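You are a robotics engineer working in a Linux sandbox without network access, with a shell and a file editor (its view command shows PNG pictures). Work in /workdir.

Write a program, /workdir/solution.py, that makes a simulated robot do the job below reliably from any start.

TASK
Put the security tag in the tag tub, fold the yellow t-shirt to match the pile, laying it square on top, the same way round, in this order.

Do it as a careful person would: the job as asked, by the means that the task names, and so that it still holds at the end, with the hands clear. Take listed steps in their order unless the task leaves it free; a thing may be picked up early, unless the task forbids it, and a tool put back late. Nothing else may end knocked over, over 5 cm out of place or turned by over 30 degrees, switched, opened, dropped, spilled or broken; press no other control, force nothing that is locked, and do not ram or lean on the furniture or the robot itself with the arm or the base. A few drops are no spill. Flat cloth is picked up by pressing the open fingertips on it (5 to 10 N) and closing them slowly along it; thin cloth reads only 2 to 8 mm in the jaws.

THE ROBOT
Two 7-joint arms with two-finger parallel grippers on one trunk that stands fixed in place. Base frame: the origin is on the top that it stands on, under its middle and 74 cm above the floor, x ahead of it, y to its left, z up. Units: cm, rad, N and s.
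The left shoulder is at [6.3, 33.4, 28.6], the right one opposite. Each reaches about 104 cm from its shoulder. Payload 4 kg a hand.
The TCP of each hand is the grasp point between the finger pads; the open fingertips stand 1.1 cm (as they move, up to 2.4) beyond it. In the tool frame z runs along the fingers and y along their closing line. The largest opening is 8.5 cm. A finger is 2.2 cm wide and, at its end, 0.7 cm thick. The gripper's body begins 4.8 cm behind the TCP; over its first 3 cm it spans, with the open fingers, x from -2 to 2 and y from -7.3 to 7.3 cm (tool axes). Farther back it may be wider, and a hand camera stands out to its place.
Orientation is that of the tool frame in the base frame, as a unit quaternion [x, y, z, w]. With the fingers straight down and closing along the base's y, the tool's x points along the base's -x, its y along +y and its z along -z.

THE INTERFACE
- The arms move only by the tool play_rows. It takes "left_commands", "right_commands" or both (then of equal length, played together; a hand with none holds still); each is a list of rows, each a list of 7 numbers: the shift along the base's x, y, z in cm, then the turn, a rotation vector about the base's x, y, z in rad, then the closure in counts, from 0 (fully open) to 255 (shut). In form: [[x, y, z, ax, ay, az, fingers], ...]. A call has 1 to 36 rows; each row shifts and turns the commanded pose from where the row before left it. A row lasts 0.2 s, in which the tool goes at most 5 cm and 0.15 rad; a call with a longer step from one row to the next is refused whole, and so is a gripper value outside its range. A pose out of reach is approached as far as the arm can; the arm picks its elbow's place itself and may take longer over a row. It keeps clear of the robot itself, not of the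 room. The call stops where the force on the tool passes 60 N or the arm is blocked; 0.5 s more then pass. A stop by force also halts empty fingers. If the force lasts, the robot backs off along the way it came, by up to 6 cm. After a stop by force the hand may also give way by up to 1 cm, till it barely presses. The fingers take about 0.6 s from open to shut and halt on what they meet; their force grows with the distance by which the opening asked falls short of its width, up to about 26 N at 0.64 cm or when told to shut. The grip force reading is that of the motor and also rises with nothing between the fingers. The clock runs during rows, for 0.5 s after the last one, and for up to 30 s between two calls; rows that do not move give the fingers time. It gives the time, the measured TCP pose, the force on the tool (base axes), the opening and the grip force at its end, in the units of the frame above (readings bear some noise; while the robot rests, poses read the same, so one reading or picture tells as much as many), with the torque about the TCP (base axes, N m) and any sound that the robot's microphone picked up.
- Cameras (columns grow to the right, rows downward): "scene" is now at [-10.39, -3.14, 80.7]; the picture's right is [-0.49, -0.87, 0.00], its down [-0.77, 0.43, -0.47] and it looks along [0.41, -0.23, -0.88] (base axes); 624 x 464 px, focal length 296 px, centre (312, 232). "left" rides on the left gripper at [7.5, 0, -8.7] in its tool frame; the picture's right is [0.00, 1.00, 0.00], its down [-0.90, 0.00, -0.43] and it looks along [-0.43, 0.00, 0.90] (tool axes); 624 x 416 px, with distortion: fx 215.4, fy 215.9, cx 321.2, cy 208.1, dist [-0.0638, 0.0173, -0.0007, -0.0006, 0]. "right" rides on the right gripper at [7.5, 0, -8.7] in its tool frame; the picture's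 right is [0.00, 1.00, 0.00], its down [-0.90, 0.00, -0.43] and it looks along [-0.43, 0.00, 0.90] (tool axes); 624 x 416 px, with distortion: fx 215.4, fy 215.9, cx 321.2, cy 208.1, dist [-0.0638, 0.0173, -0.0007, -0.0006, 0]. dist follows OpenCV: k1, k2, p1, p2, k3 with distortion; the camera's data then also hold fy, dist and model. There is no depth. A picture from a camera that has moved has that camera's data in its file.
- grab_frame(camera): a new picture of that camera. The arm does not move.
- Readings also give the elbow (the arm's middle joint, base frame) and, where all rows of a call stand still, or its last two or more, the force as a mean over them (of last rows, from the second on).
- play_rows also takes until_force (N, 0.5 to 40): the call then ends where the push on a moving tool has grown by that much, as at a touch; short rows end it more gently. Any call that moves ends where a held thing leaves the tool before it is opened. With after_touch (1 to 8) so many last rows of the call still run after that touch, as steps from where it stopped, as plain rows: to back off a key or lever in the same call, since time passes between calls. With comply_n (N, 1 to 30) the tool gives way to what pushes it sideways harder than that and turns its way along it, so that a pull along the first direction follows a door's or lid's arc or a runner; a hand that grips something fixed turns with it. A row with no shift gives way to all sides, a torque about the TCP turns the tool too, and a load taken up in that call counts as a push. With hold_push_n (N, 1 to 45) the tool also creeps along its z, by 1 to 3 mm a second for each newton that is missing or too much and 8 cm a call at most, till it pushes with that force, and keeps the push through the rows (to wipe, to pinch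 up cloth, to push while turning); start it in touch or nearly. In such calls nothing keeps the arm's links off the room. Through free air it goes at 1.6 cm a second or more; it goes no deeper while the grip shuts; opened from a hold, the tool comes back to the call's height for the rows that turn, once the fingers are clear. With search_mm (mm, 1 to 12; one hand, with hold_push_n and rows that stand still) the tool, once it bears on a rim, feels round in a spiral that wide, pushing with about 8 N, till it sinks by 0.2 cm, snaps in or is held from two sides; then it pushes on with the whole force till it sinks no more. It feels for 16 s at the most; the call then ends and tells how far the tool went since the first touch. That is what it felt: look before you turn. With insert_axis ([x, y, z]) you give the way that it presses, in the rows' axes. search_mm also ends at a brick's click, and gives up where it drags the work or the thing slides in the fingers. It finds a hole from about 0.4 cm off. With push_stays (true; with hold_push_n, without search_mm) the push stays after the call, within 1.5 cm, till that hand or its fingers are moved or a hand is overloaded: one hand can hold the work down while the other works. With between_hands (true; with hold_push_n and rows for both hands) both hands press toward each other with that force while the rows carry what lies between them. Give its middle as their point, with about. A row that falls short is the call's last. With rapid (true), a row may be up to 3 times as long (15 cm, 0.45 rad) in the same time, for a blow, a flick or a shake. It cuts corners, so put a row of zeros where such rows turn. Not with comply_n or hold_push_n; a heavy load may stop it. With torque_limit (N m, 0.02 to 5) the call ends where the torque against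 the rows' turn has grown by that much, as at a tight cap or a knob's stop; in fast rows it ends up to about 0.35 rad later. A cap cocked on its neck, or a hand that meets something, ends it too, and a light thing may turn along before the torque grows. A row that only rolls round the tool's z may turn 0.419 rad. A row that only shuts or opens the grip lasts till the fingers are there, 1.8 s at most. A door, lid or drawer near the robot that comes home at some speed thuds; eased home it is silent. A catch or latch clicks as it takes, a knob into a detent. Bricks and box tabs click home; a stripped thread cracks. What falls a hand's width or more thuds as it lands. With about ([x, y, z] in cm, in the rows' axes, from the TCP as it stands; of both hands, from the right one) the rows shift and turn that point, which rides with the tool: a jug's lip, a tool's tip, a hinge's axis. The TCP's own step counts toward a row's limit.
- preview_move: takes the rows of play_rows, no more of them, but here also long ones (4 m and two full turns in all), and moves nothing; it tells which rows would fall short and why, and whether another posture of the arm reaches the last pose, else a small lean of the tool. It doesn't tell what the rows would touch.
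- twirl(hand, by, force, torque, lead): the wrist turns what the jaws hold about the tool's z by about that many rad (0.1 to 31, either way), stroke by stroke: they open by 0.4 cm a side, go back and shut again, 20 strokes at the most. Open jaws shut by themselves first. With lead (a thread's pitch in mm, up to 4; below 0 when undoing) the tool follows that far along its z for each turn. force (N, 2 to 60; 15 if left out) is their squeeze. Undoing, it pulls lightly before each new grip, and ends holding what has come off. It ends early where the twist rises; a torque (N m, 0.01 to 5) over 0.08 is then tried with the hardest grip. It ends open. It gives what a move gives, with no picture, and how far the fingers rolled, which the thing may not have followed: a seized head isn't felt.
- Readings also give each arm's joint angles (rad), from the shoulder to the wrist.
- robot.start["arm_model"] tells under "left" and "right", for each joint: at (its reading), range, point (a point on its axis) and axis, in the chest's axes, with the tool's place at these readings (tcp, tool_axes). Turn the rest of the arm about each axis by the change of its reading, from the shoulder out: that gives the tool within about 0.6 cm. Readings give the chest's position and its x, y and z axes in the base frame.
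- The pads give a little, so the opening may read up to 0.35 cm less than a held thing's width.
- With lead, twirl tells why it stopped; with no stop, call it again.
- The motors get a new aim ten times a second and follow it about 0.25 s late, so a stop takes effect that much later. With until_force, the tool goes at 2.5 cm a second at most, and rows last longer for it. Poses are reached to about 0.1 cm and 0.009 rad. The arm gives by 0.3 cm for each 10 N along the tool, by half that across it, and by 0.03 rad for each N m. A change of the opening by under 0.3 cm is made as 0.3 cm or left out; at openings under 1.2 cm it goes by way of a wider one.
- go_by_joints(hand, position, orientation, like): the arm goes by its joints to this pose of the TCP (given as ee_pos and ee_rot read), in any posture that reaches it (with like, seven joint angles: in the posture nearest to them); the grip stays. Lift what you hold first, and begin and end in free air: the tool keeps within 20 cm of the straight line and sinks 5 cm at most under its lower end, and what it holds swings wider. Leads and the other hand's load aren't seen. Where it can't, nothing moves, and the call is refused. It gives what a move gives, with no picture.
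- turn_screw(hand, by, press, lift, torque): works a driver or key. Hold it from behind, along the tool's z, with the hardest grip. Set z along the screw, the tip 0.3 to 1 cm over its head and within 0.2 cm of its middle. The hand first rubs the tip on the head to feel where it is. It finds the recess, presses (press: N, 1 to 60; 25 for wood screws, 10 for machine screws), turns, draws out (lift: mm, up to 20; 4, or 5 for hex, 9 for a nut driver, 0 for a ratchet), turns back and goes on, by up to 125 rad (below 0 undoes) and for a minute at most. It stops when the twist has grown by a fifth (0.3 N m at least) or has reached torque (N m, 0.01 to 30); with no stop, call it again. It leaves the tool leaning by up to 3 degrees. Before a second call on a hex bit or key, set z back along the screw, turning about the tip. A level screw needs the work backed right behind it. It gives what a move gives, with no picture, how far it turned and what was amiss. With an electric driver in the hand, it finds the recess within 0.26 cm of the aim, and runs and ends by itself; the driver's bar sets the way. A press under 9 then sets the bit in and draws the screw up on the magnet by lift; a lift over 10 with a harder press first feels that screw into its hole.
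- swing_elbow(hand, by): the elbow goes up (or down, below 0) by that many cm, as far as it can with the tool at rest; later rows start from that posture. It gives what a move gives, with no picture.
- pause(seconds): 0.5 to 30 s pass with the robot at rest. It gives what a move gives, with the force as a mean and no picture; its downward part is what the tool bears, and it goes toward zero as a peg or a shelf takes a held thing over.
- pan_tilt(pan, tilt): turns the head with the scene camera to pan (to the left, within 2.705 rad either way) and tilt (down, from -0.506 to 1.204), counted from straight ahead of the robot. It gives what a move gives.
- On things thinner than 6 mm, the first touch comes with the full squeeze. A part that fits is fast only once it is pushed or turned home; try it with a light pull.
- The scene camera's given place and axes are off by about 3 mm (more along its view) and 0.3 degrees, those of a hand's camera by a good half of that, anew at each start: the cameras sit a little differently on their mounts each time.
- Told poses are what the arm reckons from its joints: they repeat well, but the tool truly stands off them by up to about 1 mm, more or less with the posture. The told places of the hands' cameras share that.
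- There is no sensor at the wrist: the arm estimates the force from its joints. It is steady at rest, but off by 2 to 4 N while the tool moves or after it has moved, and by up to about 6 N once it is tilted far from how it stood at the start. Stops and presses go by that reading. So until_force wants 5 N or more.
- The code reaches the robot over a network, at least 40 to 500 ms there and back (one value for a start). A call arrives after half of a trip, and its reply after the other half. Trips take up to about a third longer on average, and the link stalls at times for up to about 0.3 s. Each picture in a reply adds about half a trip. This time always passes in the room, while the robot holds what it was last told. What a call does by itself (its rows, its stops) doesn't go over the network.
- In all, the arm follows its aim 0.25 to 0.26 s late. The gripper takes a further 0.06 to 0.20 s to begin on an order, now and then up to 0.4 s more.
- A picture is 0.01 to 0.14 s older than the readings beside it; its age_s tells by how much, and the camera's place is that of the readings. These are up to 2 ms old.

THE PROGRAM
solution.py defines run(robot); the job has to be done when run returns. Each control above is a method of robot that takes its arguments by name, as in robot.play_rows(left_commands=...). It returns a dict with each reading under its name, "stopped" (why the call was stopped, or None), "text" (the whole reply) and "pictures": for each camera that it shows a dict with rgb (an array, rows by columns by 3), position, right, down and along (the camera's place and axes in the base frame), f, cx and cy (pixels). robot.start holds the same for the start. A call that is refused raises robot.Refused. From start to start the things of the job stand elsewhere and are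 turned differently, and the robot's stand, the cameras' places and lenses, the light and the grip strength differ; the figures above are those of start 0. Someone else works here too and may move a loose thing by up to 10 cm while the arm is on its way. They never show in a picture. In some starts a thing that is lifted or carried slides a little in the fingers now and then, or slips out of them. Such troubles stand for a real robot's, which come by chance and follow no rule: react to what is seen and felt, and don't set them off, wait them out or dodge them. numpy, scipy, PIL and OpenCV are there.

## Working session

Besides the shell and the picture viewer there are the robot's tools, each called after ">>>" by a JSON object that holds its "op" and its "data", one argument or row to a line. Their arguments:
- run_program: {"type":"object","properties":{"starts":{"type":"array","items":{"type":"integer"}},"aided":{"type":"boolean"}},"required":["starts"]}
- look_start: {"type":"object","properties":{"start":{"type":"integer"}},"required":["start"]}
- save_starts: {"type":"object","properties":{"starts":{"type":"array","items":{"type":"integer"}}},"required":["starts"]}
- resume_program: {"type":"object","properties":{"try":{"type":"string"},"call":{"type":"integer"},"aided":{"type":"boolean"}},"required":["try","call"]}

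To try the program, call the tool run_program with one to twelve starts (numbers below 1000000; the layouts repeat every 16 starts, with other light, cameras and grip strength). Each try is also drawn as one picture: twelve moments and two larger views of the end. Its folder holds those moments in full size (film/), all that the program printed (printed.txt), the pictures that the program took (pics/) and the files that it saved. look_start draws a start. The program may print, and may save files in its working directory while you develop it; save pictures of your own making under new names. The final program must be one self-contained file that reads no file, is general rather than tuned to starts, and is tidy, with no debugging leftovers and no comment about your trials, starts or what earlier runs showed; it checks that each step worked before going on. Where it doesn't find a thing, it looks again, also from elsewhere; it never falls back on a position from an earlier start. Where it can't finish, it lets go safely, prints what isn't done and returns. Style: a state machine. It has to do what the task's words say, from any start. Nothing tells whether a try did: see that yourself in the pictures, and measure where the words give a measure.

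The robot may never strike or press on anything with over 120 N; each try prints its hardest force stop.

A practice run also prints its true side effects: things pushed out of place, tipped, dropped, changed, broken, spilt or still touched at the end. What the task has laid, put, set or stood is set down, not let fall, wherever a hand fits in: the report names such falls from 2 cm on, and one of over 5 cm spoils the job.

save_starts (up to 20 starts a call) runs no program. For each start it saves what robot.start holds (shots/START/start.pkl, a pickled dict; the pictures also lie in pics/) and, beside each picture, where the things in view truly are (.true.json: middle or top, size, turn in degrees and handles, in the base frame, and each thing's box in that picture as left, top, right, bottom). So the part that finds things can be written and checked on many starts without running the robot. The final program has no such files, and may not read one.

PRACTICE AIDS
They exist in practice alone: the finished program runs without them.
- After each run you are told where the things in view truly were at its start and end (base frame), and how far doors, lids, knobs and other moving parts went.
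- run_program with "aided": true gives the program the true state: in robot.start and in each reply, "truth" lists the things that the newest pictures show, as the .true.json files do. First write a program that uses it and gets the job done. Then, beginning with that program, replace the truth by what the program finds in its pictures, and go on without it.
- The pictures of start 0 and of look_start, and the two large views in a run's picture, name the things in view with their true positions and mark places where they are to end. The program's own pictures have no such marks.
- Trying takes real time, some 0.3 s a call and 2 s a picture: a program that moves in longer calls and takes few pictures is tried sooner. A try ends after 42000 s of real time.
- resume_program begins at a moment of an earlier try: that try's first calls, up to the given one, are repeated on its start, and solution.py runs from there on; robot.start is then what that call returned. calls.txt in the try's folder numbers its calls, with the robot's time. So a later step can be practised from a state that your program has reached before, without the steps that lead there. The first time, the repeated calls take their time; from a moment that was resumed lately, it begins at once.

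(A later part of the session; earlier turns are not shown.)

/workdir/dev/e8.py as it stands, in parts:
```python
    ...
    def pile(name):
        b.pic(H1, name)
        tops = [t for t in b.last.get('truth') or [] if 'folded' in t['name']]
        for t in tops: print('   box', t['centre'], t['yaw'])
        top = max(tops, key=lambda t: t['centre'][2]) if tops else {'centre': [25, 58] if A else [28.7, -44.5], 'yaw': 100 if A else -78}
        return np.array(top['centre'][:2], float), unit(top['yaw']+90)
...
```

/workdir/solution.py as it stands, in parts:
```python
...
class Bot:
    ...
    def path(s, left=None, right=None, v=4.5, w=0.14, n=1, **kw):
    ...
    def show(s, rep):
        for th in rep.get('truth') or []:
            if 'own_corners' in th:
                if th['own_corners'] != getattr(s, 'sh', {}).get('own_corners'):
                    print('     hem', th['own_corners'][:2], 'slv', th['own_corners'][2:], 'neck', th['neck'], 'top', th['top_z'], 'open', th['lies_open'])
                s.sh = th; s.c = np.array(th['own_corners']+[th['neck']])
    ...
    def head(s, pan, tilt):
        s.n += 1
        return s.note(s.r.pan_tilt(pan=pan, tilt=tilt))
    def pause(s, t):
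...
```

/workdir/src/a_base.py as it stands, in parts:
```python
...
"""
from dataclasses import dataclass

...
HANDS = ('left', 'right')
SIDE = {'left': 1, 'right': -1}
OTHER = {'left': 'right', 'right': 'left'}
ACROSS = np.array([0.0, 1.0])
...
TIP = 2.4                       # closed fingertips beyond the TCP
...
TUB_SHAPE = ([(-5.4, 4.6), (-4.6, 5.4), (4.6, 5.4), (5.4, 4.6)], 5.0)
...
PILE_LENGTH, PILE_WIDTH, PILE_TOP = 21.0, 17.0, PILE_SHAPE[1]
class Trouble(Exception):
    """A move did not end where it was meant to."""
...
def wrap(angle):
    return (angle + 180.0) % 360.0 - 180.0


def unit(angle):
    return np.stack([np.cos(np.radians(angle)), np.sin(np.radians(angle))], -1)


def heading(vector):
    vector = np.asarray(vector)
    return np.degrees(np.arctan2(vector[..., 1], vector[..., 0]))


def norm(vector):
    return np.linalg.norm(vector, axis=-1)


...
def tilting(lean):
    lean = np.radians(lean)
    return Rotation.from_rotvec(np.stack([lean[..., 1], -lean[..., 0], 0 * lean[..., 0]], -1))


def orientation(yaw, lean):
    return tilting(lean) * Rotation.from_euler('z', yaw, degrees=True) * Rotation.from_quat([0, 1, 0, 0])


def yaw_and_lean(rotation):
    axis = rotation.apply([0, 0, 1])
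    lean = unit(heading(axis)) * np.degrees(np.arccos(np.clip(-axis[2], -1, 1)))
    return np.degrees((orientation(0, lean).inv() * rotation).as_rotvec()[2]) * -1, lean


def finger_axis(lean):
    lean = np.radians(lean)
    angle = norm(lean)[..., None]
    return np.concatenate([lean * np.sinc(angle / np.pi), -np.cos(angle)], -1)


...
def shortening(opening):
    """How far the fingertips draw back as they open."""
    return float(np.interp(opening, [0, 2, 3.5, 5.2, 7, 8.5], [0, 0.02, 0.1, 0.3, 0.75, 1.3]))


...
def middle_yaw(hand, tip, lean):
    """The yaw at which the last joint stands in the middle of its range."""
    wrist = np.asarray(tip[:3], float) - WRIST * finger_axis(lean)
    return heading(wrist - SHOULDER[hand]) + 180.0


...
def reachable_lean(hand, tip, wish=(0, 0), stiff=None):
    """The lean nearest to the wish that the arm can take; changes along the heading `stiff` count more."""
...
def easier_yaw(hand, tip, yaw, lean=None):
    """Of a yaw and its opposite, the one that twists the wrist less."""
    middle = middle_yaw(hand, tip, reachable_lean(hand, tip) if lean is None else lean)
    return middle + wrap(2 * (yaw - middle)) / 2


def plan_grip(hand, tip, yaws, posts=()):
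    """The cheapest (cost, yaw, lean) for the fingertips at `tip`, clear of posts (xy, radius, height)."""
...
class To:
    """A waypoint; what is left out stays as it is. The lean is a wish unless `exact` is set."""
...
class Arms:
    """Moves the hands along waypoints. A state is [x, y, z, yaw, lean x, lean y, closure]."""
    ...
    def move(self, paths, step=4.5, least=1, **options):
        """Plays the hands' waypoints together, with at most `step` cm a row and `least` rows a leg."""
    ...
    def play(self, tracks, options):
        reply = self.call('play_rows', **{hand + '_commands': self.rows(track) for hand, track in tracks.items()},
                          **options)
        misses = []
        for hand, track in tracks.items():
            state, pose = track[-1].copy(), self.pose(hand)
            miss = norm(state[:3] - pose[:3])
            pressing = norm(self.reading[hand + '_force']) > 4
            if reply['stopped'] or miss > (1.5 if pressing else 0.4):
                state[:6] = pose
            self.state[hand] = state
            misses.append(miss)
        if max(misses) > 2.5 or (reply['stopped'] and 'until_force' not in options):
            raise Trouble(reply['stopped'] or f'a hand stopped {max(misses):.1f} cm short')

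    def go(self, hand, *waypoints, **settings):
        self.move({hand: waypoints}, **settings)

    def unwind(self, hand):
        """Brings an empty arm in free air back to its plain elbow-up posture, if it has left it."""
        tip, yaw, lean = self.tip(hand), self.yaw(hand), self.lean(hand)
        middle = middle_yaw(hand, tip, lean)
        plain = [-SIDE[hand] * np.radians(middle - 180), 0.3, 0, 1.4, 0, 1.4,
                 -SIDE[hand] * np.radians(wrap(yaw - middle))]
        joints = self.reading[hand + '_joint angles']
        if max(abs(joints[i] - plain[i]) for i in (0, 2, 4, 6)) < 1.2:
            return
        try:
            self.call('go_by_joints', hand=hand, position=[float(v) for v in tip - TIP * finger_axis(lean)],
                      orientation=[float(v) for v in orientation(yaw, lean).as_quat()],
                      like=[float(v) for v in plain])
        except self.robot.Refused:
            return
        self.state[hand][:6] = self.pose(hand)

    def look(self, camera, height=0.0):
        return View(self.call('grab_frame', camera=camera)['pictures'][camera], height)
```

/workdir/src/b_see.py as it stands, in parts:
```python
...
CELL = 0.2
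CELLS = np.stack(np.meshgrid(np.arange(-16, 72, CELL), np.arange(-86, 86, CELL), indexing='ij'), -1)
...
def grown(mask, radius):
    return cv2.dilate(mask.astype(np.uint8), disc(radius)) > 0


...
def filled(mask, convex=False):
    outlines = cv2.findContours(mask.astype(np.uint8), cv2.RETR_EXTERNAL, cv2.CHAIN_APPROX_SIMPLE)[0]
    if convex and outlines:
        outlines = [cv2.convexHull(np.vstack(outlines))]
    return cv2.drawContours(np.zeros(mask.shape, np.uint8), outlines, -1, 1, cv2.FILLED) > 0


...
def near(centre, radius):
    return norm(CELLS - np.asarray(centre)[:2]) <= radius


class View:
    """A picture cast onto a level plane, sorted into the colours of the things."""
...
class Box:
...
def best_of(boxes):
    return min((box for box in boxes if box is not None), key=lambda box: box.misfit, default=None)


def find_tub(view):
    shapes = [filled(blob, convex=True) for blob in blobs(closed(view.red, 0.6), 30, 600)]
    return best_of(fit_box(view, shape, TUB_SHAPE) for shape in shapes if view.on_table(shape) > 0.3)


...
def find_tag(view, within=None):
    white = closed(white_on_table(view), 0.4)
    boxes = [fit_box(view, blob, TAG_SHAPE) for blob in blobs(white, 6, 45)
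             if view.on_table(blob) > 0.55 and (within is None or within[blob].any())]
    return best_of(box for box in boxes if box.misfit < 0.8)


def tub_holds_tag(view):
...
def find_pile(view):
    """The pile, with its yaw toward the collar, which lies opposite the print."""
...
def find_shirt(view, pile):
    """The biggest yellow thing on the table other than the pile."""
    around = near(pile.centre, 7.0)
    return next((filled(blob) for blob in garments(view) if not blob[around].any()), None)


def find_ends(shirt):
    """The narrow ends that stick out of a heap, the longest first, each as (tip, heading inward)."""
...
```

View /workdir/v/m.png

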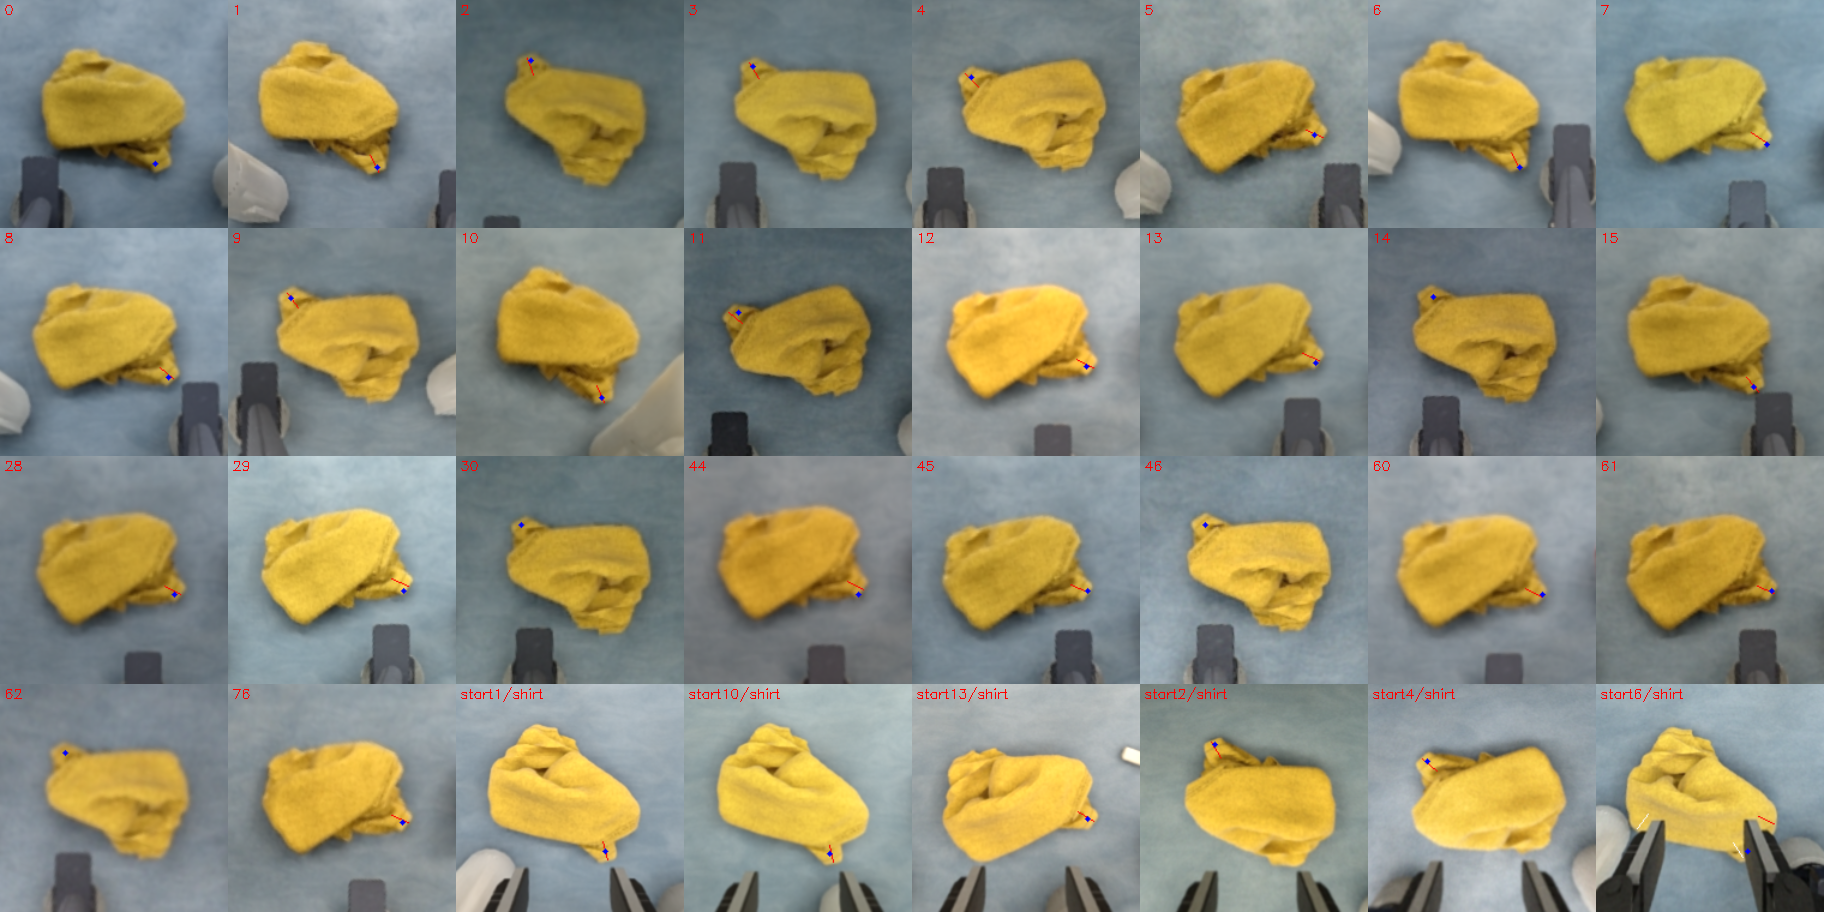

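```bash
cd /workdir; cat >> src/b_see.py <<'EOF'
def front_edge(view, y):
    """How far ahead the table ends, or the end of the view."""
    band = np.abs(CELLS[0, :, 1] - y) < 25
    clear = view.lit & ~grown(view.yellow | view.red, 1.0)
    profile = np.ma.median(np.ma.masked_array(view.blueness, ~clear)[:, band], axis=1).filled(view.table_blue)
    reach = round(2.0 / CELL)
    fall = np.convolve(profile, [-1] * reach + [1] * reach, 'same') / reach
    xs = CELLS[:, 0, 0]
    fall[(xs < 30) | (xs > xs[-1] - 3)] = 0
    return xs[np.argmax(fall)] if fall.max() > 0.06 else xs[-1]


class Outline:
    """A shirt that lies along the lane: `down` runs from the collar, `across` from the neck's middle."""

    def __init__(self, mask, ahead):
        points = CELLS[mask]
        self.ahead = ahead
        along, across = points @ ahead, points @ ACROSS
        chest = np.median(across[along > along.max() - 12])
        self.collar = np.percentile(along[np.abs(across - chest) < 5], 99.7)
        neck = across[(along > self.collar - 1.6) & (np.abs(across - chest) < 9)]
        self.middle = (neck.min() + neck.max()) / 2
        self.down, self.across = self.collar - along, across - self.middle

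    def spot(self, across, down):
        return self.ahead * (self.collar - down) + ACROSS * (self.middle + across)

    def extreme(self, side, first, last, slant=0.0):
        """The outermost (across, down) on one side between two levels; `slant` favours the collar."""
        band = (self.down > first) & (self.down < last)
        if not band.any():
            return 0.0, first
        score = side * self.across[band] - slant * self.down[band]
        best = score > score.max() - 0.4
        return side * self.across[band][best].mean(), self.down[band][best].mean()

    def top(self, across):
        """The level at which the cloth begins."""
        return self.down[np.abs(self.across - across) < 0.8].min(initial=20.0)


EOF
cat > src/c_job.py <<'EOF'
# ---------------------------------------------------------------- the job

class Job:
    """A state machine: each state does one step, checks it and names the next state."""

    TRIES = 5                   # of any one state
    LANE = 22.0                 # room that the spread shirt needs to either side
    CUFF = 19.5                 # from the shirt's middle to a pinch on its stretched sleeve
    FOLD = 8.7                  # from the shirt's middle to its folded side
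    SLEEVE_LEVEL = 6.0          # how far below the collar a folded sleeve is put down
    HOLD = 5.2                  # from the shirt's middle to a pinch on its shoulder
    BITE = 5.0                  # how deep that pinch reaches
    SPLAY = (26.0, 18.0)        # outward lean of the far and the near hand in it
    ROLL = 10.0                 # further outward lean that closes the hanging flaps
    HEM_AT = 7.0                # where the hem is put down, from the pile's middle toward its collar
    COLLAR_AT = 8.0             # where the shoulder pinches are put down

    def __init__(self, robot):
        self.robot, self.arms = robot, Arms(robot)
        self.tries = Counter()
        self.tag = self.tub = self.pile = self.home = None
        self.scene_shifts = []
        self.tag_hand = None
        self.tag_done = self.shirt_done = False

    def run(self):
        state = 'survey'
        while state:
            self.tries[state] += 1
            if self.tries[state] > self.TRIES:
                state = self.give_up(state)
                continue
            try:
                state = getattr(self, state)()
            except (Trouble, self.robot.Refused) as trouble:
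                print(f'{state}: {trouble}')
                state = self.recover(state)
        self.report()

    # -------- helpers

    def scene(self, height=0.5):
        """The head camera's view, shifted to agree with the hand cameras."""
        picture = dict(self.arms.call('grab_frame', camera='scene')['pictures']['scene'])
        if self.scene_shifts:
            picture['position'] = np.array(picture['position']) + (*np.mean(self.scene_shifts, 0), 0)
        return View(picture, height)

    def compare(self, from_head, from_hand):
        if from_head and from_head.misfit < 0.7 and norm(from_hand.centre - from_head.centre) < 1.8:
            self.scene_shifts.append(from_hand.centre - from_head.centre)

    def park(self, *hands):
        """Takes empty hands out of the camera's way, to the sides."""
        hands = hands or HANDS
        self.arms.move({hand: [To(z=max(self.arms.tip(hand)[2], 17), lean=self.arms.lean(hand)),
                               To((34, 55 * SIDE[hand], 30), yaw=180, lean=(0, 0))] for hand in hands})
        for hand in hands:
            self.arms.unwind(hand)

    def look_down(self, hand, spot, z, height=0.0):
        """The view of a hand's camera from above a spot."""
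        tip = (*spot, z)
        middle = middle_yaw(hand, tip, reachable_lean(hand, tip))
        self.arms.go(hand, To(tip, yaw=middle + np.clip(wrap(180 - middle), -50, 50), lean=(0, 0)))
        return self.arms.look(hand, height)

    def pinch(self, grips, opening=5.0):
        """Presses the open fingertips on the cloth and shuts them along it. grips: hand -> (xy, yaw, lean)."""
        approach, closing = {}, {}
        for hand, (spot, yaw, wish) in grips.items():
            lean = reachable_lean(hand, (*spot, 0), wish, stiff=yaw + 90)
            axis = finger_axis(lean)
            rest = np.array([*spot, 1.1 * abs(axis[:2] @ unit(yaw)) - 0.05])
            skew = abs(axis[:2] @ unit(yaw + 90))

            def at(width, lift=0.0):
                return rest + axis * shortening(width) + (0, 0, lift + skew * (width / 2 + 0.7))

            approach[hand] = [To(at(opening, 9), yaw=yaw, lean=lean, opening=opening, exact=True),
                              To(at(opening, 1.2), exact=True)]
            closing[hand] = [To(at(opening), exact=True)]
            for i, width in enumerate(np.linspace(opening, 0, 6)[1:]):
                wiggle = (*(0.06 * (-1) ** i * unit(yaw)), 0)
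                closing[hand].append(To(at(width) + wiggle, opening=width, exact=True))
            closing[hand].append(To(by=(0, 0, 0.15), exact=True))
        self.arms.move(approach)
        self.arms.move(closing, least=[2, 1, 1, 1, 1, 1, 2])
        return self.holding(*grips)

    def holding(self, *hands):
        return all(self.arms.state[hand][6] == 255 and self.arms.opening(hand) > 0.09 for hand in hands or HANDS)

    def let_go(self, ways, sweep=1.0):
        """Opens the pinches and lifts the fingers off the cloth. ways: hand -> level way to draw off."""
        self.arms.move({hand: [To(by=(*(0.3 * way), 0.3), opening=2.6, exact=True),
                               To(by=(*(sweep * way), 1.5), exact=True),
                               To(by=(*way, 7), lean=self.arms.lean(hand))] for hand, way in ways.items()},
                       least=[3, 2, 2])

    def lane_spot(self, across, down):
        """A place in the lane, counted from where the collar is to lie."""
        return np.array([self.collar_x, self.lane_y + across]) - down * self.ahead

    def shirt(self, view):
        mask = find_shirt(view, self.pile)
        if mask is None:
            raise Trouble('the shirt is not to be seen')
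        return mask

    # -------- finding the things

    def survey(self):
        self.park()
        self.arms.call('pan_tilt', pan=0.0, tilt=1.15)
        scene = self.scene(0.0)
        self.head_tag, self.head_tub = find_tag(scene), find_tub(scene)
        self.tag, self.tub, self.pile = self.head_tag, self.head_tub, find_pile(scene)
        lookouts = [(hand, spot) for spot in ((34, 55), (32, 15), (12, 62), (16, 12)) for hand in HANDS]
        for hand, (x, y) in lookouts:
            if self.tag and self.tub and self.pile and self.pile.misfit < 1.5:
                break
            view = self.look_down(hand, (x, y * SIDE[hand]), 30)
            self.tag = self.tag or find_tag(view)
            self.tub = best_of([self.tub, find_tub(view)])
            self.pile = best_of([self.pile, find_pile(view)])
            self.park(hand)
        if not self.tub:
            return 'survey'
        self.edge = front_edge(scene, 0.0)
        return 'take_tag' if self.tag else 'check_tag'

    # -------- the tag

    def plan_tag(self, hand):
        """Cost, yaw, lean and opening of the best grip on the tag: by its sides, or else by its ends."""
        tip, posts = (*self.tag.centre, 0.5), [(self.tub.centre, 7.0, TUB_SHAPE[1])]
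        sides = plan_grip(hand, tip, self.tag.yaw + np.array([0, 180]), posts)
        ends = plan_grip(hand, tip, self.tag.yaw + np.array([90, 270]), posts)
        return (*sides, 5.0) if sides[0] < ends[0] + 35 else (ends[0] + 35, *ends[1:], 8.2)

    def plan_tub(self, hand):
        return plan_grip(hand, (*self.tub.centre, 1.5), self.tub.yaw + np.arange(0, 360, 45))

    def take_tag(self):
        hand = self.tag_hand = min(HANDS, key=lambda h: self.plan_tag(h)[0] + self.plan_tub(h)[0])
        for _ in range(4):
            _, yaw, lean, opening = self.plan_tag(hand)
            above = np.array([*self.tag.centre, 0.5]) - 6 * finger_axis(lean) + (0, 0, 7)
            self.arms.go(hand, To(above, z=max(self.arms.tip(hand)[2] - 8, above[2]), yaw=yaw, lean=lean),
                         To(above, opening=opening))
            seen = find_tag(self.arms.look(hand), near(self.tag.centre, 14))
            if seen is None:
                return 'survey'
            moved, self.tag = norm(seen.centre - self.tag.centre), seen
            if moved < 2.5:
                break
        self.compare(self.head_tag, self.tag)
        self.head_tag = None
        _, yaw, lean, opening = self.plan_tag(hand)
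        axis = finger_axis(lean)
        lowest = 1.1 * abs(axis[:2] @ unit(yaw)) + (opening / 2 + 0.7) * abs(axis[:2] @ unit(yaw + 90))
        tip = np.array([*(self.tag.centre + 0.6 * axis[:2]), 0.3 + lowest])
        self.arms.go(hand, To(tip - 3 * axis + (0, 0, 3), yaw=yaw, lean=lean, opening=opening, exact=True),
                     To(tip, exact=True), least=[1, 3])
        self.arms.go(hand, To(z=0.3 + 0.6 * lowest, opening=0, exact=True), To(exact=True), least=[3, 2])
        self.tag_lean, self.tag_width = tilting(lean).inv(), self.arms.opening(hand)
        self.tag_axis = orientation(yaw, lean).inv().apply([0, 0, 1])
        if not 1.2 < self.tag_width < 6.2:
            self.arms.go(hand, To(opening=opening, exact=True), To(z=16), least=[3, 1])
            return 'survey'
        self.arms.go(hand, To(by=-3 * axis + (0, 0, 3), exact=True), To(z=15))
        return 'place_tag'

    def place_tag(self):
        hand = self.tag_hand
        for _ in range(4):
            _, yaw, lean = self.plan_tub(hand)
            self.arms.go(hand, To((*self.tub.centre, 17), yaw=yaw, lean=(0, 0)))
            if self.arms.opening(hand) < 1.0:
                return 'survey'
            seen = find_tub(self.arms.look(hand))
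            if seen is None:
                self.arms.go(hand, To(z=32))
                seen = find_tub(self.arms.look(hand)) or find_tub(self.scene(0.0))
            if seen is None:
                raise Trouble('the tub is not to be seen')
            moved, self.tub = norm(seen.centre - self.tub.centre), seen
            if moved < 2.5:
                break
        self.compare(self.head_tub, self.tub)
        self.head_tub = None
        _, yaw, lean = self.plan_tub(hand)
        axis = finger_axis(lean)
        tip = np.array([*(self.tub.centre + 2.2 * axis[:2]), 0.8])
        self.arms.go(hand, To(tip + 7 * axis / axis[2] * (0.5, 0.5, 1), yaw=yaw, lean=lean, exact=True),
                     To(tip, z=4.0, exact=True))
        self.arms.go(hand, To(tip, exact=True), step=0.5, until_force=7)
        self.arms.go(hand, To(by=(0, 0, 0.3), opening=self.tag_width + 1.4, exact=True),
                     To(by=8 * axis / axis[2] * (0.5, 0.5, 1), exact=True), least=[4, 3])
        return 'check_tag'

    def check_tag(self):
        hand = self.tag_hand or min(HANDS, key=lambda h: self.plan_tub(h)[0])
        view = self.look_down(hand, self.tub.centre, 19)
        self.tub = find_tub(view) or self.tub
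        self.tag_done = tub_holds_tag(view)
        self.park(hand)
        return 'plan_lane' if self.tag_done else 'survey'

    # -------- the pile

    def look_at_pile(self):
        """Measures the pile from above."""
        for z in (33, 38, 43):
            seen = find_pile(self.look_down(self.near, self.pile.centre, z))
            if seen:
                moved, self.pile = norm(seen.centre - self.pile.centre), seen
                if seen.misfit < 0.8 and moved < 6:
                    return
        raise Trouble('the pile is not to be seen')

    def plan_lane(self):
        """Chooses the strip of table between tub and pile in which the shirt is laid out face down."""
        if not self.pile:
            return 'survey'
        side = np.sign(self.pile.centre[1] - self.tub.centre[1])
        self.near, self.far = HANDS if side > 0 else HANDS[::-1]
        self.look_at_pile()
        self.park(self.near)
        self.ahead = np.array([-np.sign(unit(self.pile.yaw)[0]), 0.0])
        self.first = 'left' if self.ahead[0] > 0 else 'right'
        self.collar_x = min(self.edge - 2.0, 41.0) if self.ahead[0] > 0 else 29.0
        low = side * self.tub.centre[1] + 7.0 + self.LANE
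        high = side * self.pile.centre[1] - 11.0 - self.LANE
        self.lane_y = side * (np.clip(0.0, low, high) if low < high else (low + high) / 2)
        return 'take_sleeve'

    def push_pile(self, way, distance):
        """Slides the pile along one of its own axes, with the open fingertips against its lowest shirt."""
        if abs(distance) < 0.8:
            return
        hand, way, distance = self.near, way * np.sign(distance), abs(distance)
        half = (PILE_LENGTH if abs(way @ unit(self.pile.yaw)) > 0.7 else PILE_WIDTH) / 2
        touch = self.pile.centre - (half + 0.8) * way
        yaw = easier_yaw(hand, (*(touch + way * distance / 2), 1), heading(way))

        def at(travel, lift=0.0):
            spot = touch + travel * way
            lean = reachable_lean(hand, (*spot, 1), 15 * way, stiff=heading(way) + 90)
            sideways = abs(finger_axis(lean)[:2] @ unit(yaw + 90))
            return To((*spot, 0.1 + 3.7 * sideways + lift), yaw=yaw, lean=lean, opening=6.0, exact=True)

        self.arms.go(hand, To(touch - 4.5 * way, z=20, yaw=yaw, lean=15 * way), at(-4.5, 9), at(-3.5))
        travels = np.linspace(-1.5, distance, int(distance // 4) + 2)
        self.arms.go(hand, *(at(travel) for travel in travels), step=1.4)
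        self.arms.go(hand, at(distance - 3.5), at(distance - 4.5, 10), To(z=20))
        self.pile.centre = self.pile.centre + distance * way

    def fetch_pile(self):
        """Slides the pile to where both hands reach it, unless it lies there already."""
        self.look_at_pile()
        if self.home is None:
            self.home = Box(self.pile.centre.copy(), self.pile.yaw, 0.0)
        x, y = self.pile.centre
        side = SIDE[self.near]
        if x < 24 or side * y > 47:
            goal = np.array([30.0, side * min(side * y, max(43.0, side * self.lane_y + 32))])
            along, across = unit(self.pile.yaw), unit(self.pile.yaw + 90)
            for way in (along, across):
                if abs((goal - self.pile.centre) @ way) > 2.5:
                    self.push_pile(way, (goal - self.pile.centre) @ way)
            self.look_at_pile()
        self.park(self.near)
        return 'take_shoulders'

    def return_pile(self):
        """Slides the pile back to where it lay."""
        if self.home and norm(self.home.centre - self.pile.centre) > 2.0:
            for turn in (90, 0):
                way = unit(self.home.yaw + turn)
                self.push_pile(way, (self.home.centre - self.pile.centre) @ way)
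            self.look_down(self.near, self.pile.centre, 36)
        return 'finish'

    # -------- spreading the shirt

    def take_sleeve(self):
        """Pinches the cuff that sticks out of the heap."""
        hand = self.first
        ends = find_ends(self.shirt(self.scene()))
        if not ends:
            return 'take_sleeve'
        tip, inward = ends[0]
        spot = tip + 1.2 * unit(inward)
        self.turn = wrap(self.trailing() + 85 - inward)
        wanted = 195 + wrap(2 * (inward + 15 + self.turn - 195)) / 2 - self.turn
        _, yaw, lean = plan_grip(hand, (*spot, 0.5), [wanted], [])
        for slack in (15, 30, 45):
            options = [plan_grip(hand, (*spot, 0.5), [wanted + d], []) for d in (0, -slack, slack)]
            cost, yaw, lean = min(options, key=lambda plan: plan[0] + 0.3 * abs(plan[1] - wanted))
            if cost < 45:
                break
        self.arms.go(hand, To((*spot, 18), yaw=yaw, lean=lean))
        if self.pinch({hand: (spot, yaw, lean)}):
            return 'take_other_sleeve'
        self.let_go({hand: -unit(inward)})
        self.park(hand)
        return 'take_sleeve'

    def trailing(self):
        """The heading from the hand that holds the first sleeve toward the other one."""
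        return -90.0 * SIDE[self.first]

    def take_other_sleeve(self):
        """Hangs the shirt by its cuff, trails it on the table and pinches the cuff at the far end."""
        hand, other, side = self.first, OTHER[self.first], SIDE[self.first]
        x, y = 30.0, self.lane_y
        start = self.arms.tip(hand)
        self.arms.go(hand, To(start + (max(18 - start[0], 0) / 2 + 2, 0, 22)),
                     To((x, y - 13 * side, 49.5), yaw=self.arms.yaw(hand) + self.turn, lean=(0, 0)), To(),
                     least=[5, 7, 5])
        if not self.holding(hand):
            raise Trouble('the sleeve slipped')
        self.arms.go(hand, *(To((x, y + across * side, z)) for across, z in ((-13, 44), (-5, 39.5), (5, 33.5), (17, 22.5))),
                     step=3.5)
        mask = self.shirt(self.scene())
        points = CELLS[mask]
        reach = points @ unit(self.trailing())
        outer = points[reach > reach.max() - 1.5].mean(0)
        inward = heading(CELLS[mask & near(outer, 5.0)].mean(0) - outer)
        spot = outer + 0.8 * unit(inward)
        yaw = easier_yaw(other, (*spot, 0), inward)
        self.arms.go(other, To((*spot, 16), yaw=yaw, lean=(0, 0)))
        if self.pinch({other: (spot, yaw, (0, 0))}):
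            self.turn = wrap(self.trailing() + 180 - inward)
            return 'spread'
        self.let_go({other: -unit(inward)})
        self.park(other)
        self.turn = 0.0
        return 'take_other_sleeve'

    def spread(self):
        """Stretches the shirt between its cuffs and lays it down, hem first."""
        first, second = self.first, OTHER[self.first]
        lifts = {first: 0.0, second: 6.5}

        def both(*points):
            return {hand: [To((*self.lane_spot(SIDE[hand] * half, down), z + share * lifts[hand]), lean=(0, 0))
                           for down, z, half, share in points] for hand in HANDS}

        paths = both((-1.5, 33.5, 20, 1), (-1.5, 33.5, 20, 1))
        for hand, z, half, turn in ((first, 31, 17, 0.0), (second, 20, 14, self.turn)):
            paths[hand].insert(0, To((31, self.lane_y + SIDE[hand] * half, z), lean=(0, 0)))
            yaw = self.arms.yaw(hand) + (turn if hand == second else -90)
            middle = middle_yaw(hand, paths[hand][1].at, np.zeros(2))
            paths[hand][1].yaw = middle + np.clip(wrap(yaw - middle), -100, 100)
        self.arms.move(paths, step=4, least=[1, 1, 3])
        if not self.holding():
            raise Trouble('a sleeve slipped')
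        self.arms.move(both((-0.5, 27.5, 20, 1), (4.5, 23, 20, 1), (13, 18.5, 20, 1), (19, 13, 19, 0.8),
                            (21, 6.5, 16, 0.4), (21.5, 1.5, 14, 0)), step=3.5)
        self.let_go({hand: SIDE[hand] * ACROSS for hand in HANDS}, sweep=0.3)
        self.park()
        return 'take_hem'

    def take_hem(self):
        """Pinches both corners of the hem."""
        points = CELLS[self.shirt(self.scene())]
        corners = {}
        for hand in HANDS:
            score = points @ (self.ahead + 0.8 * SIDE[hand] * ACROSS)
            corners[hand] = points[score > score.max() - 0.3].mean(0)
        hem = corners['left'] - corners['right']
        if not 25 < norm(hem) < 35:
            return 'take_sleeve'
        along = hem / norm(hem)
        outward = np.array([along[1], -along[0]]) * self.ahead[0]
        self.hem_half = norm(hem) / 2 - 1.3
        grips = {hand: (corners[hand] - 1.4 * SIDE[hand] * along - 0.8 * outward,
                        heading(SIDE[hand] * along), (0, 0)) for hand in HANDS}
        if self.pinch(grips):
            return 'lay_flat'
        self.let_go({hand: outward for hand in HANDS})
        self.park()
        return 'take_hem'

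    def lay_flat(self):
        """Hangs the shirt by its hem and lays it face down, collar first; the rest is gathered behind."""
        def both(*points):
            return {hand: [To((*self.lane_spot(SIDE[hand] * self.hem_half, down), z),
                              yaw=180 - 90 * SIDE[hand], lean=-lean * self.ahead)
                           for down, z, lean in points] for hand in HANDS}

        self.arms.move(both((11, 12, 0), (13, 32, 0), (9, 44, 0), (-3, 44, 0), (-3, 44, 0)), step=4,
                       least=[1, 1, 1, 1, 3])
        if not self.holding():
            raise Trouble('the hem slipped')
        self.arms.move(both((0, 42, 0), (2, 40.5, 0), (22, 20.5, 8), (26.5, 12.5, 20), (23, 7, 20), (26, 2, 20)),
                       step=[1.8, 1.8, 1.8, 3, 3, 3])
        self.let_go({hand: SIDE[hand] * 0.1 * ACROSS for hand in HANDS})
        self.park()
        return 'fold_sides'

    # -------- folding

    def fold_over(self, hand, outline, reach, level, makes_way=None):
        """Carries a pinch that is `reach` from the shirt's middle over to make the side fold."""
        side = SIDE[hand]
        start = self.arms.tip(hand)
        end = np.array([*outline.spot(side * (2 * self.FOLD + 1.1 - reach), level), 2.0])
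        rise = 0.72 * (reach - self.FOLD)
        lean = 25 * side * ACROSS
        paths = {hand: [To(start + share * (end - start) + (0, 0, height * rise), lean=share * lean)
                        for share, height in ((0.12, 0.55), (0.35, 0.92), (0.6, 0.95), (0.85, 0.5), (1, 0))]}
        if makes_way:
            paths[makes_way] = [To(lean=share * lean) for share in (0.3, 0.6, 0.9)]
        self.arms.move(paths, step=3)
        self.let_go({hand: -0.5 * side * ACROSS})

    def fold_sides(self):
        """Draws both sleeves out and folds each side over the back."""
        outline = Outline(self.shirt(self.scene()), self.ahead)
        cuffs = {hand: outline.extreme(SIDE[hand], 3, 17, slant=0.35) for hand in HANDS}
        grips = {hand: (outline.spot(SIDE[hand] * (out - 0.7), down + 1.0), 180, (0, 0))
                 for hand, (out, down) in cuffs.items()}
        if not self.pinch(grips, opening=4.0):
            self.let_go({hand: SIDE[hand] * ACROSS for hand in HANDS})
            self.park()
            return 'fold_sides'
        self.arms.move({hand: [To((*outline.spot(SIDE[hand] * self.CUFF, 8.0), 2.0), lean=(0, 0))] for hand in HANDS},
                       step=1.5, least=3)
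        self.fold_over(self.near, outline, self.CUFF, self.SLEEVE_LEVEL, makes_way=self.far)
        self.park(self.near)
        self.fold_over(self.far, outline, self.CUFF, self.SLEEVE_LEVEL)
        self.park(self.far)
        return 'fetch_pile'

    def splay(self, hand, across, more=0.0):
        """The lean with which a hand keeps clear of the other one beside it."""
        return -SIDE[hand] * across * (self.SPLAY[hand == self.near] + more)

    def take_shoulders(self):
        """Pinches each shoulder together with the flap that lies on it."""
        outline = Outline(self.shirt(self.scene()), self.ahead)
        self.hold_yaw = 180 + 90 * SIDE[self.near]
        grips = {}
        for hand in HANDS:
            across = SIDE[hand] * self.HOLD
            spot = outline.spot(across, (self.BITE - 1.2) / 2)
            grips[hand] = (spot, self.hold_yaw, self.splay(hand, ACROSS))
        self.arms.move({hand: [To((*(spot + 4 * SIDE[hand] * ACROSS), 15), yaw=yaw, lean=lean)]
                        for hand, (spot, yaw, lean) in grips.items()})
        if self.pinch(grips, opening=self.BITE + 1.2):
            return 'hang'
        self.let_go({hand: self.ahead for hand in HANDS})
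        self.park()
        return 'take_shoulders'

    def carry(self, points, **settings):
        """Moves both shoulder pinches together. points: (middle, z, way across, further outward lean)."""
        self.arms.move({hand: [To((*(middle + SIDE[hand] * (self.HOLD + 0.1) * across), z),
                                  yaw=self.hold_yaw + wrap(heading(across) - 90), lean=self.splay(hand, across, more))
                               for middle, z, across, more in points] for hand in HANDS}, **settings)

    def hang(self):
        """Lifts the shirt by its shoulders till it hangs free."""
        middle = (self.arms.tip('left') + self.arms.tip('right'))[:2] / 2
        self.carry([(middle - down * self.ahead, z, ACROSS, share * self.ROLL) for down, z, share in
                    ((2, 8, 0.3), (7, 20, 1), (10, 34, 1), (8, 47, 1), (8, 47, 1))], step=4, least=[1, 1, 1, 1, 3])
        if not self.holding():
            raise Trouble('a shoulder slipped')
        return 'lay_on_pile'

    def lay_on_pile(self):
        """Lays the lower half on the pile and turns the upper half over on it."""
        collar = unit(self.pile.yaw)
        across = unit(self.pile.yaw + 90) * np.sign(collar[0])
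        middle = (self.arms.tip('left') + self.arms.tip('right'))[:2] / 2

        def over(*points):
            return [(self.pile.centre + along * collar, PILE_TOP + z, across, self.ROLL) for along, z in points]

        start = over((self.HEM_AT, 41))[0]
        self.carry([((middle + start[0]) / 2 + (4, 0), 47.5, ACROSS, self.ROLL), start, start], step=3.5,
                   least=[1, 1, 5])
        hem = self.HEM_AT
        self.carry(over((hem - 1, 38), (hem - 4, 35), (hem - 10, 29.5), (hem - 16, 24), (hem - 17.5, 21.5)), step=2.2)
        end = self.COLLAR_AT
        self.carry(over((end - 15, 19.5), (end - 10, 16), (end - 4.5, 10), (end - 1, 4.8), (end, 2.8)), step=2.2)
        self.let_go({hand: collar for hand in HANDS})
        self.arms.move({hand: [To(by=(*(6 * SIDE[hand] * across), 6))] for hand in HANDS})
        self.park(self.far)
        return 'inspect'

    def inspect(self):
        """Measures the folded shirt from above."""
        self.look_down(self.near, self.pile.centre, 36, PILE_TOP + 1.5)
        self.shirt_done = True
        return 'return_pile'

    # -------- ending

    def recover(self, state):
        """Puts down what is held and names the state with which to begin again."""
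        return None

    def give_up(self, state):
        print(f'{state}: no success in {self.TRIES} tries')
        return None

    def finish(self):
        self.park()

    def report(self):
        if not self.tag_done:
            print('Not done: the tag is not in the tub.')
        if not self.shirt_done:
            print('Not done: the shirt does not lie neatly folded on the pile.')


def run(robot):
    Job(robot).run()
EOF
sed -i 's/^from dataclasses import dataclass/from collections import Counter\nfrom dataclasses import dataclass/' src/a_base.py
cat > dev/spy.py <<'EOF'


# ======================= development only =======================
import time as _time, builtins as _b
def print(*a, **k):
    with open('log.txt', 'a') as f: _b.print(*a, **k, file=f)
class Spy:
    def __init__(s, robot):
        s.r = robot; s.start = robot.start; s.Refused = robot.Refused; s.n = 0; s.seen = {}; s.truth = {}; s.job = None; s.state = ''
        s.show(robot.start)
    def show(s, rep):
        boxes = []
        for th in rep.get('truth') or []:
            if 'own_corners' in th:
                txt = f"hem {th['own_corners'][:2]} slv {th['own_corners'][2:]} neck {th['neck']} top {th['top_z']} open {th['lies_open']}"; key = 'shirt'; s.truth['shirt'] = th
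            elif 'folded' in th['name']: boxes.append(th); continue
            elif 'centre' in th and 'tag' in th['name']: txt = f"{th['centre']} {th['yaw']} tilt {th.get('tilt')}"; key = th['name']
            else: continue
            if s.seen.get(key) != txt: print('     ', key, txt)
            s.seen[key] = txt
        if boxes:
            boxes.sort(key=lambda t: -t['centre'][2]); txt = ' '.join(f"{t['centre'][:2]}{t['yaw']+90:.0f}" for t in boxes); s.truth['pile'] = boxes
            if s.seen.get('pile') != txt: print('      pile', txt)
            s.seen['pile'] = txt
    def __getattr__(s, name):
        f = getattr(s.r, name)
        def call(**kw):
            t = _time.time(); s.n += 1
            try: rep = f(**kw)
            except s.Refused as e:
                print(f'#{s.n} REFUSED {name} {e}'); raise
            txt = []
            for h in HANDS:
                rows = kw.get(h+'_commands')
                if rows or kw.get('hand') == h:
                    yaw, lean = yaw_and_lean(Rotation.from_quat(rep[h+'_ee_rot'])); p = np.array(rep[h+'_ee_pos'])+TIP*finger_axis(lean)
                    err = ''
                    if rows:
                        e = norm(np.array(s.last[h+'_ee_pos'])+np.array(rows)[:, :3].sum(0)-rep[h+'_ee_pos']); err = f' n{len(rows)}'+(f' ERR{e:.1f}' if e > 0.7 else '')
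                    txt.append(f"{h[0]} {np.round(p,1).tolist()} {yaw%360:.0f} {np.round(lean).astype(int).tolist()} F{norm(rep[h+'_force']):.0f} w{rep[h+'_grip_width']} q{np.round(rep[h+'_joint angles'],1).tolist()}{err}".replace(', ', ','))
            print(f"#{s.n} t={rep.get('t')} real={_time.time()-t:.0f}", name if name != 'play_rows' else '', kw.get('camera', ''), *txt)
            if rep.get('stopped') or 'ERR' in ''.join(txt) or name == 'go_by_joints': print('      TEXT', str(rep.get('stopped')), str(rep.get('text'))[:300].replace('\n', ' | '))
            s.last = {**s.last, **rep}; s.show(rep)
            if name == 'grab_frame':
                import pickle
                p = rep['pictures'][kw['camera']]; tag = f"p{s.n:03d}_{s.state}"
                pickle.dump({**p, 'truth': rep.get('truth'), 'shift': np.mean(s.job.scene_shifts, 0) if s.job.scene_shifts and kw['camera'] == 'scene' else np.zeros(2), 'pile': s.job.pile and (s.job.pile.centre.copy(), s.job.pile.yaw), 'tips': {h: s.job.arms.tip(h) for h in HANDS}}, open(tag+'.pkl', 'wb'))
            return rep
        return call
STATES = [n for n, f in vars(Job).items() if callable(f) and f.__code__.co_argcount == 1 and n not in ('run', 'report', 'trailing', 'holding', 'park', 'look_at_pile')]
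def spied(robot, cls, **params):
    spy = Spy(robot); spy.last = dict(robot.start); job = cls(spy); spy.job = job
    for k, v in params.items(): setattr(job, k, v)
    print('PARAMS', params)
    for n in STATES:
        def wrapped(f=getattr(job, n), n=n):
            spy.state = n; print('==', n); return f()
        setattr(job, n, wrapped)
    try: job.run()
    except Exception:
        import traceback; print('CRASH', traceback.format_exc())
    return job
EOF
cat > dev/d1.py <<'EOF'
class Dry(Job):
    fake = False
    def holding(s, *hands): return True if s.fake else Job.holding(s, *hands)
    def take_other_sleeve(s):
        h = s.first; st = s.arms.tip(h); A = s.ahead[0] > 0
        print('lane', s.lane_y, s.collar_x, 'edge', s.edge, 'shifts', s.scene_shifts, 'turn', s.turn)
        s.arms.go(h, To(st+(max(18-st[0], 0)/2+2, 0, 22)), To((30, s.lane_y-13*SIDE[h], 49.5), yaw=s.arms.yaw(h)+s.turn, lean=(0,0)), To(), least=[5,7,5])
        s.scene(); yaw = s.arms.yaw(h)
        if A: s.arms.go(h, To((62, 25, 45)), To(opening=4), To(), least=[1,3,3])
        else: s.arms.go(h, To((40, -60, 50)), To((48, -88, 40)), To(z=15), To(opening=4), To(z=35), least=[1,1,1,3,1])
        s.arms.go(h, To((34, 55*SIDE[h], 30), yaw=180)); s.arms.unwind(h)
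        s.fake = True; s.turn = 0
        s.arms.go(h, To((*st[:2], 20), yaw=yaw, opening=0))
        s.step = 'trail'
        return Job.take_other_sleeve(s)
    def shirt(s, view):
        if not s.fake: return Job.shirt(s, view)
        st = s.robot.state; sd = SIDE[s.first]
        if st == 'take_other_sleeve': P = [(26, s.lane_y-sd*17), (34, s.lane_y-sd*17), (34, s.lane_y+sd*10), (26, s.lane_y+sd*10)]
        else:
            half = {'take_hem': [(15.5, 1), (15.5, 22)], 'fold_sides': [(5.5, 0), (14, 8), (19, 8.5), (19, 17), (15.5, 17), (15.5, 26)], 'take_shoulders': [(5.5, 0), (8.7, 2), (8.7, 26)]}[st]
            P = [s.lane_spot(*q) for q in half]+[s.lane_spot(-q[0], q[1]) for q in half[::-1]]
        m = np.zeros(CELLS.shape[:2], np.uint8); cv2.fillPoly(m, [np.round((np.array(P)-CELLS[0,0])/CELL).astype(np.int32)[:, ::-1]], 1)
        return m > 0
def run(robot): spied(robot, Dry)
EOF
cat > mk.sh <<'EOF'
#!/bin/bash
cd /workdir
cat src/a_base.py src/b_see.py src/c_job.py > solution.py
if [ -n "$1" ]; then cat dev/spy.py dev/$1.py >> solution.py; fi
EOF
./mk.sh d1; python -c "import solution"; python - <<'EOF'
import pickle, sys
sys.path.insert(0,'/workdir')
import solution as S
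for k in list(range(16))+[28,29,44,45,60,61,76,77,92,93,108,109]:
    st=pickle.load(open(f'/workdir/shots/{k}/start.pkl','rb')); v=S.View(st['pictures']['scene']); print(k, round(S.front_edge(v,0),1), end='; ')
EOF
```

```text
0 44.6; 1 40.0; 2 63.8; 3 63.8; 4 59.6; 5 39.6; 6 40.6; 7 45.4; 8 40.2; 9 59.6; 10 45.2; 11 58.6; 12 45.0; 13 40.4; 14 64.6; 15 45.2; 28 45.2; 29 41.0; 44 46.2; 45 39.6; 60 44.8; 61 39.8; 76 44.8; 77 40.4; 92 46.0; 93 39.6; 108 45.2; 109 40.4; 
```

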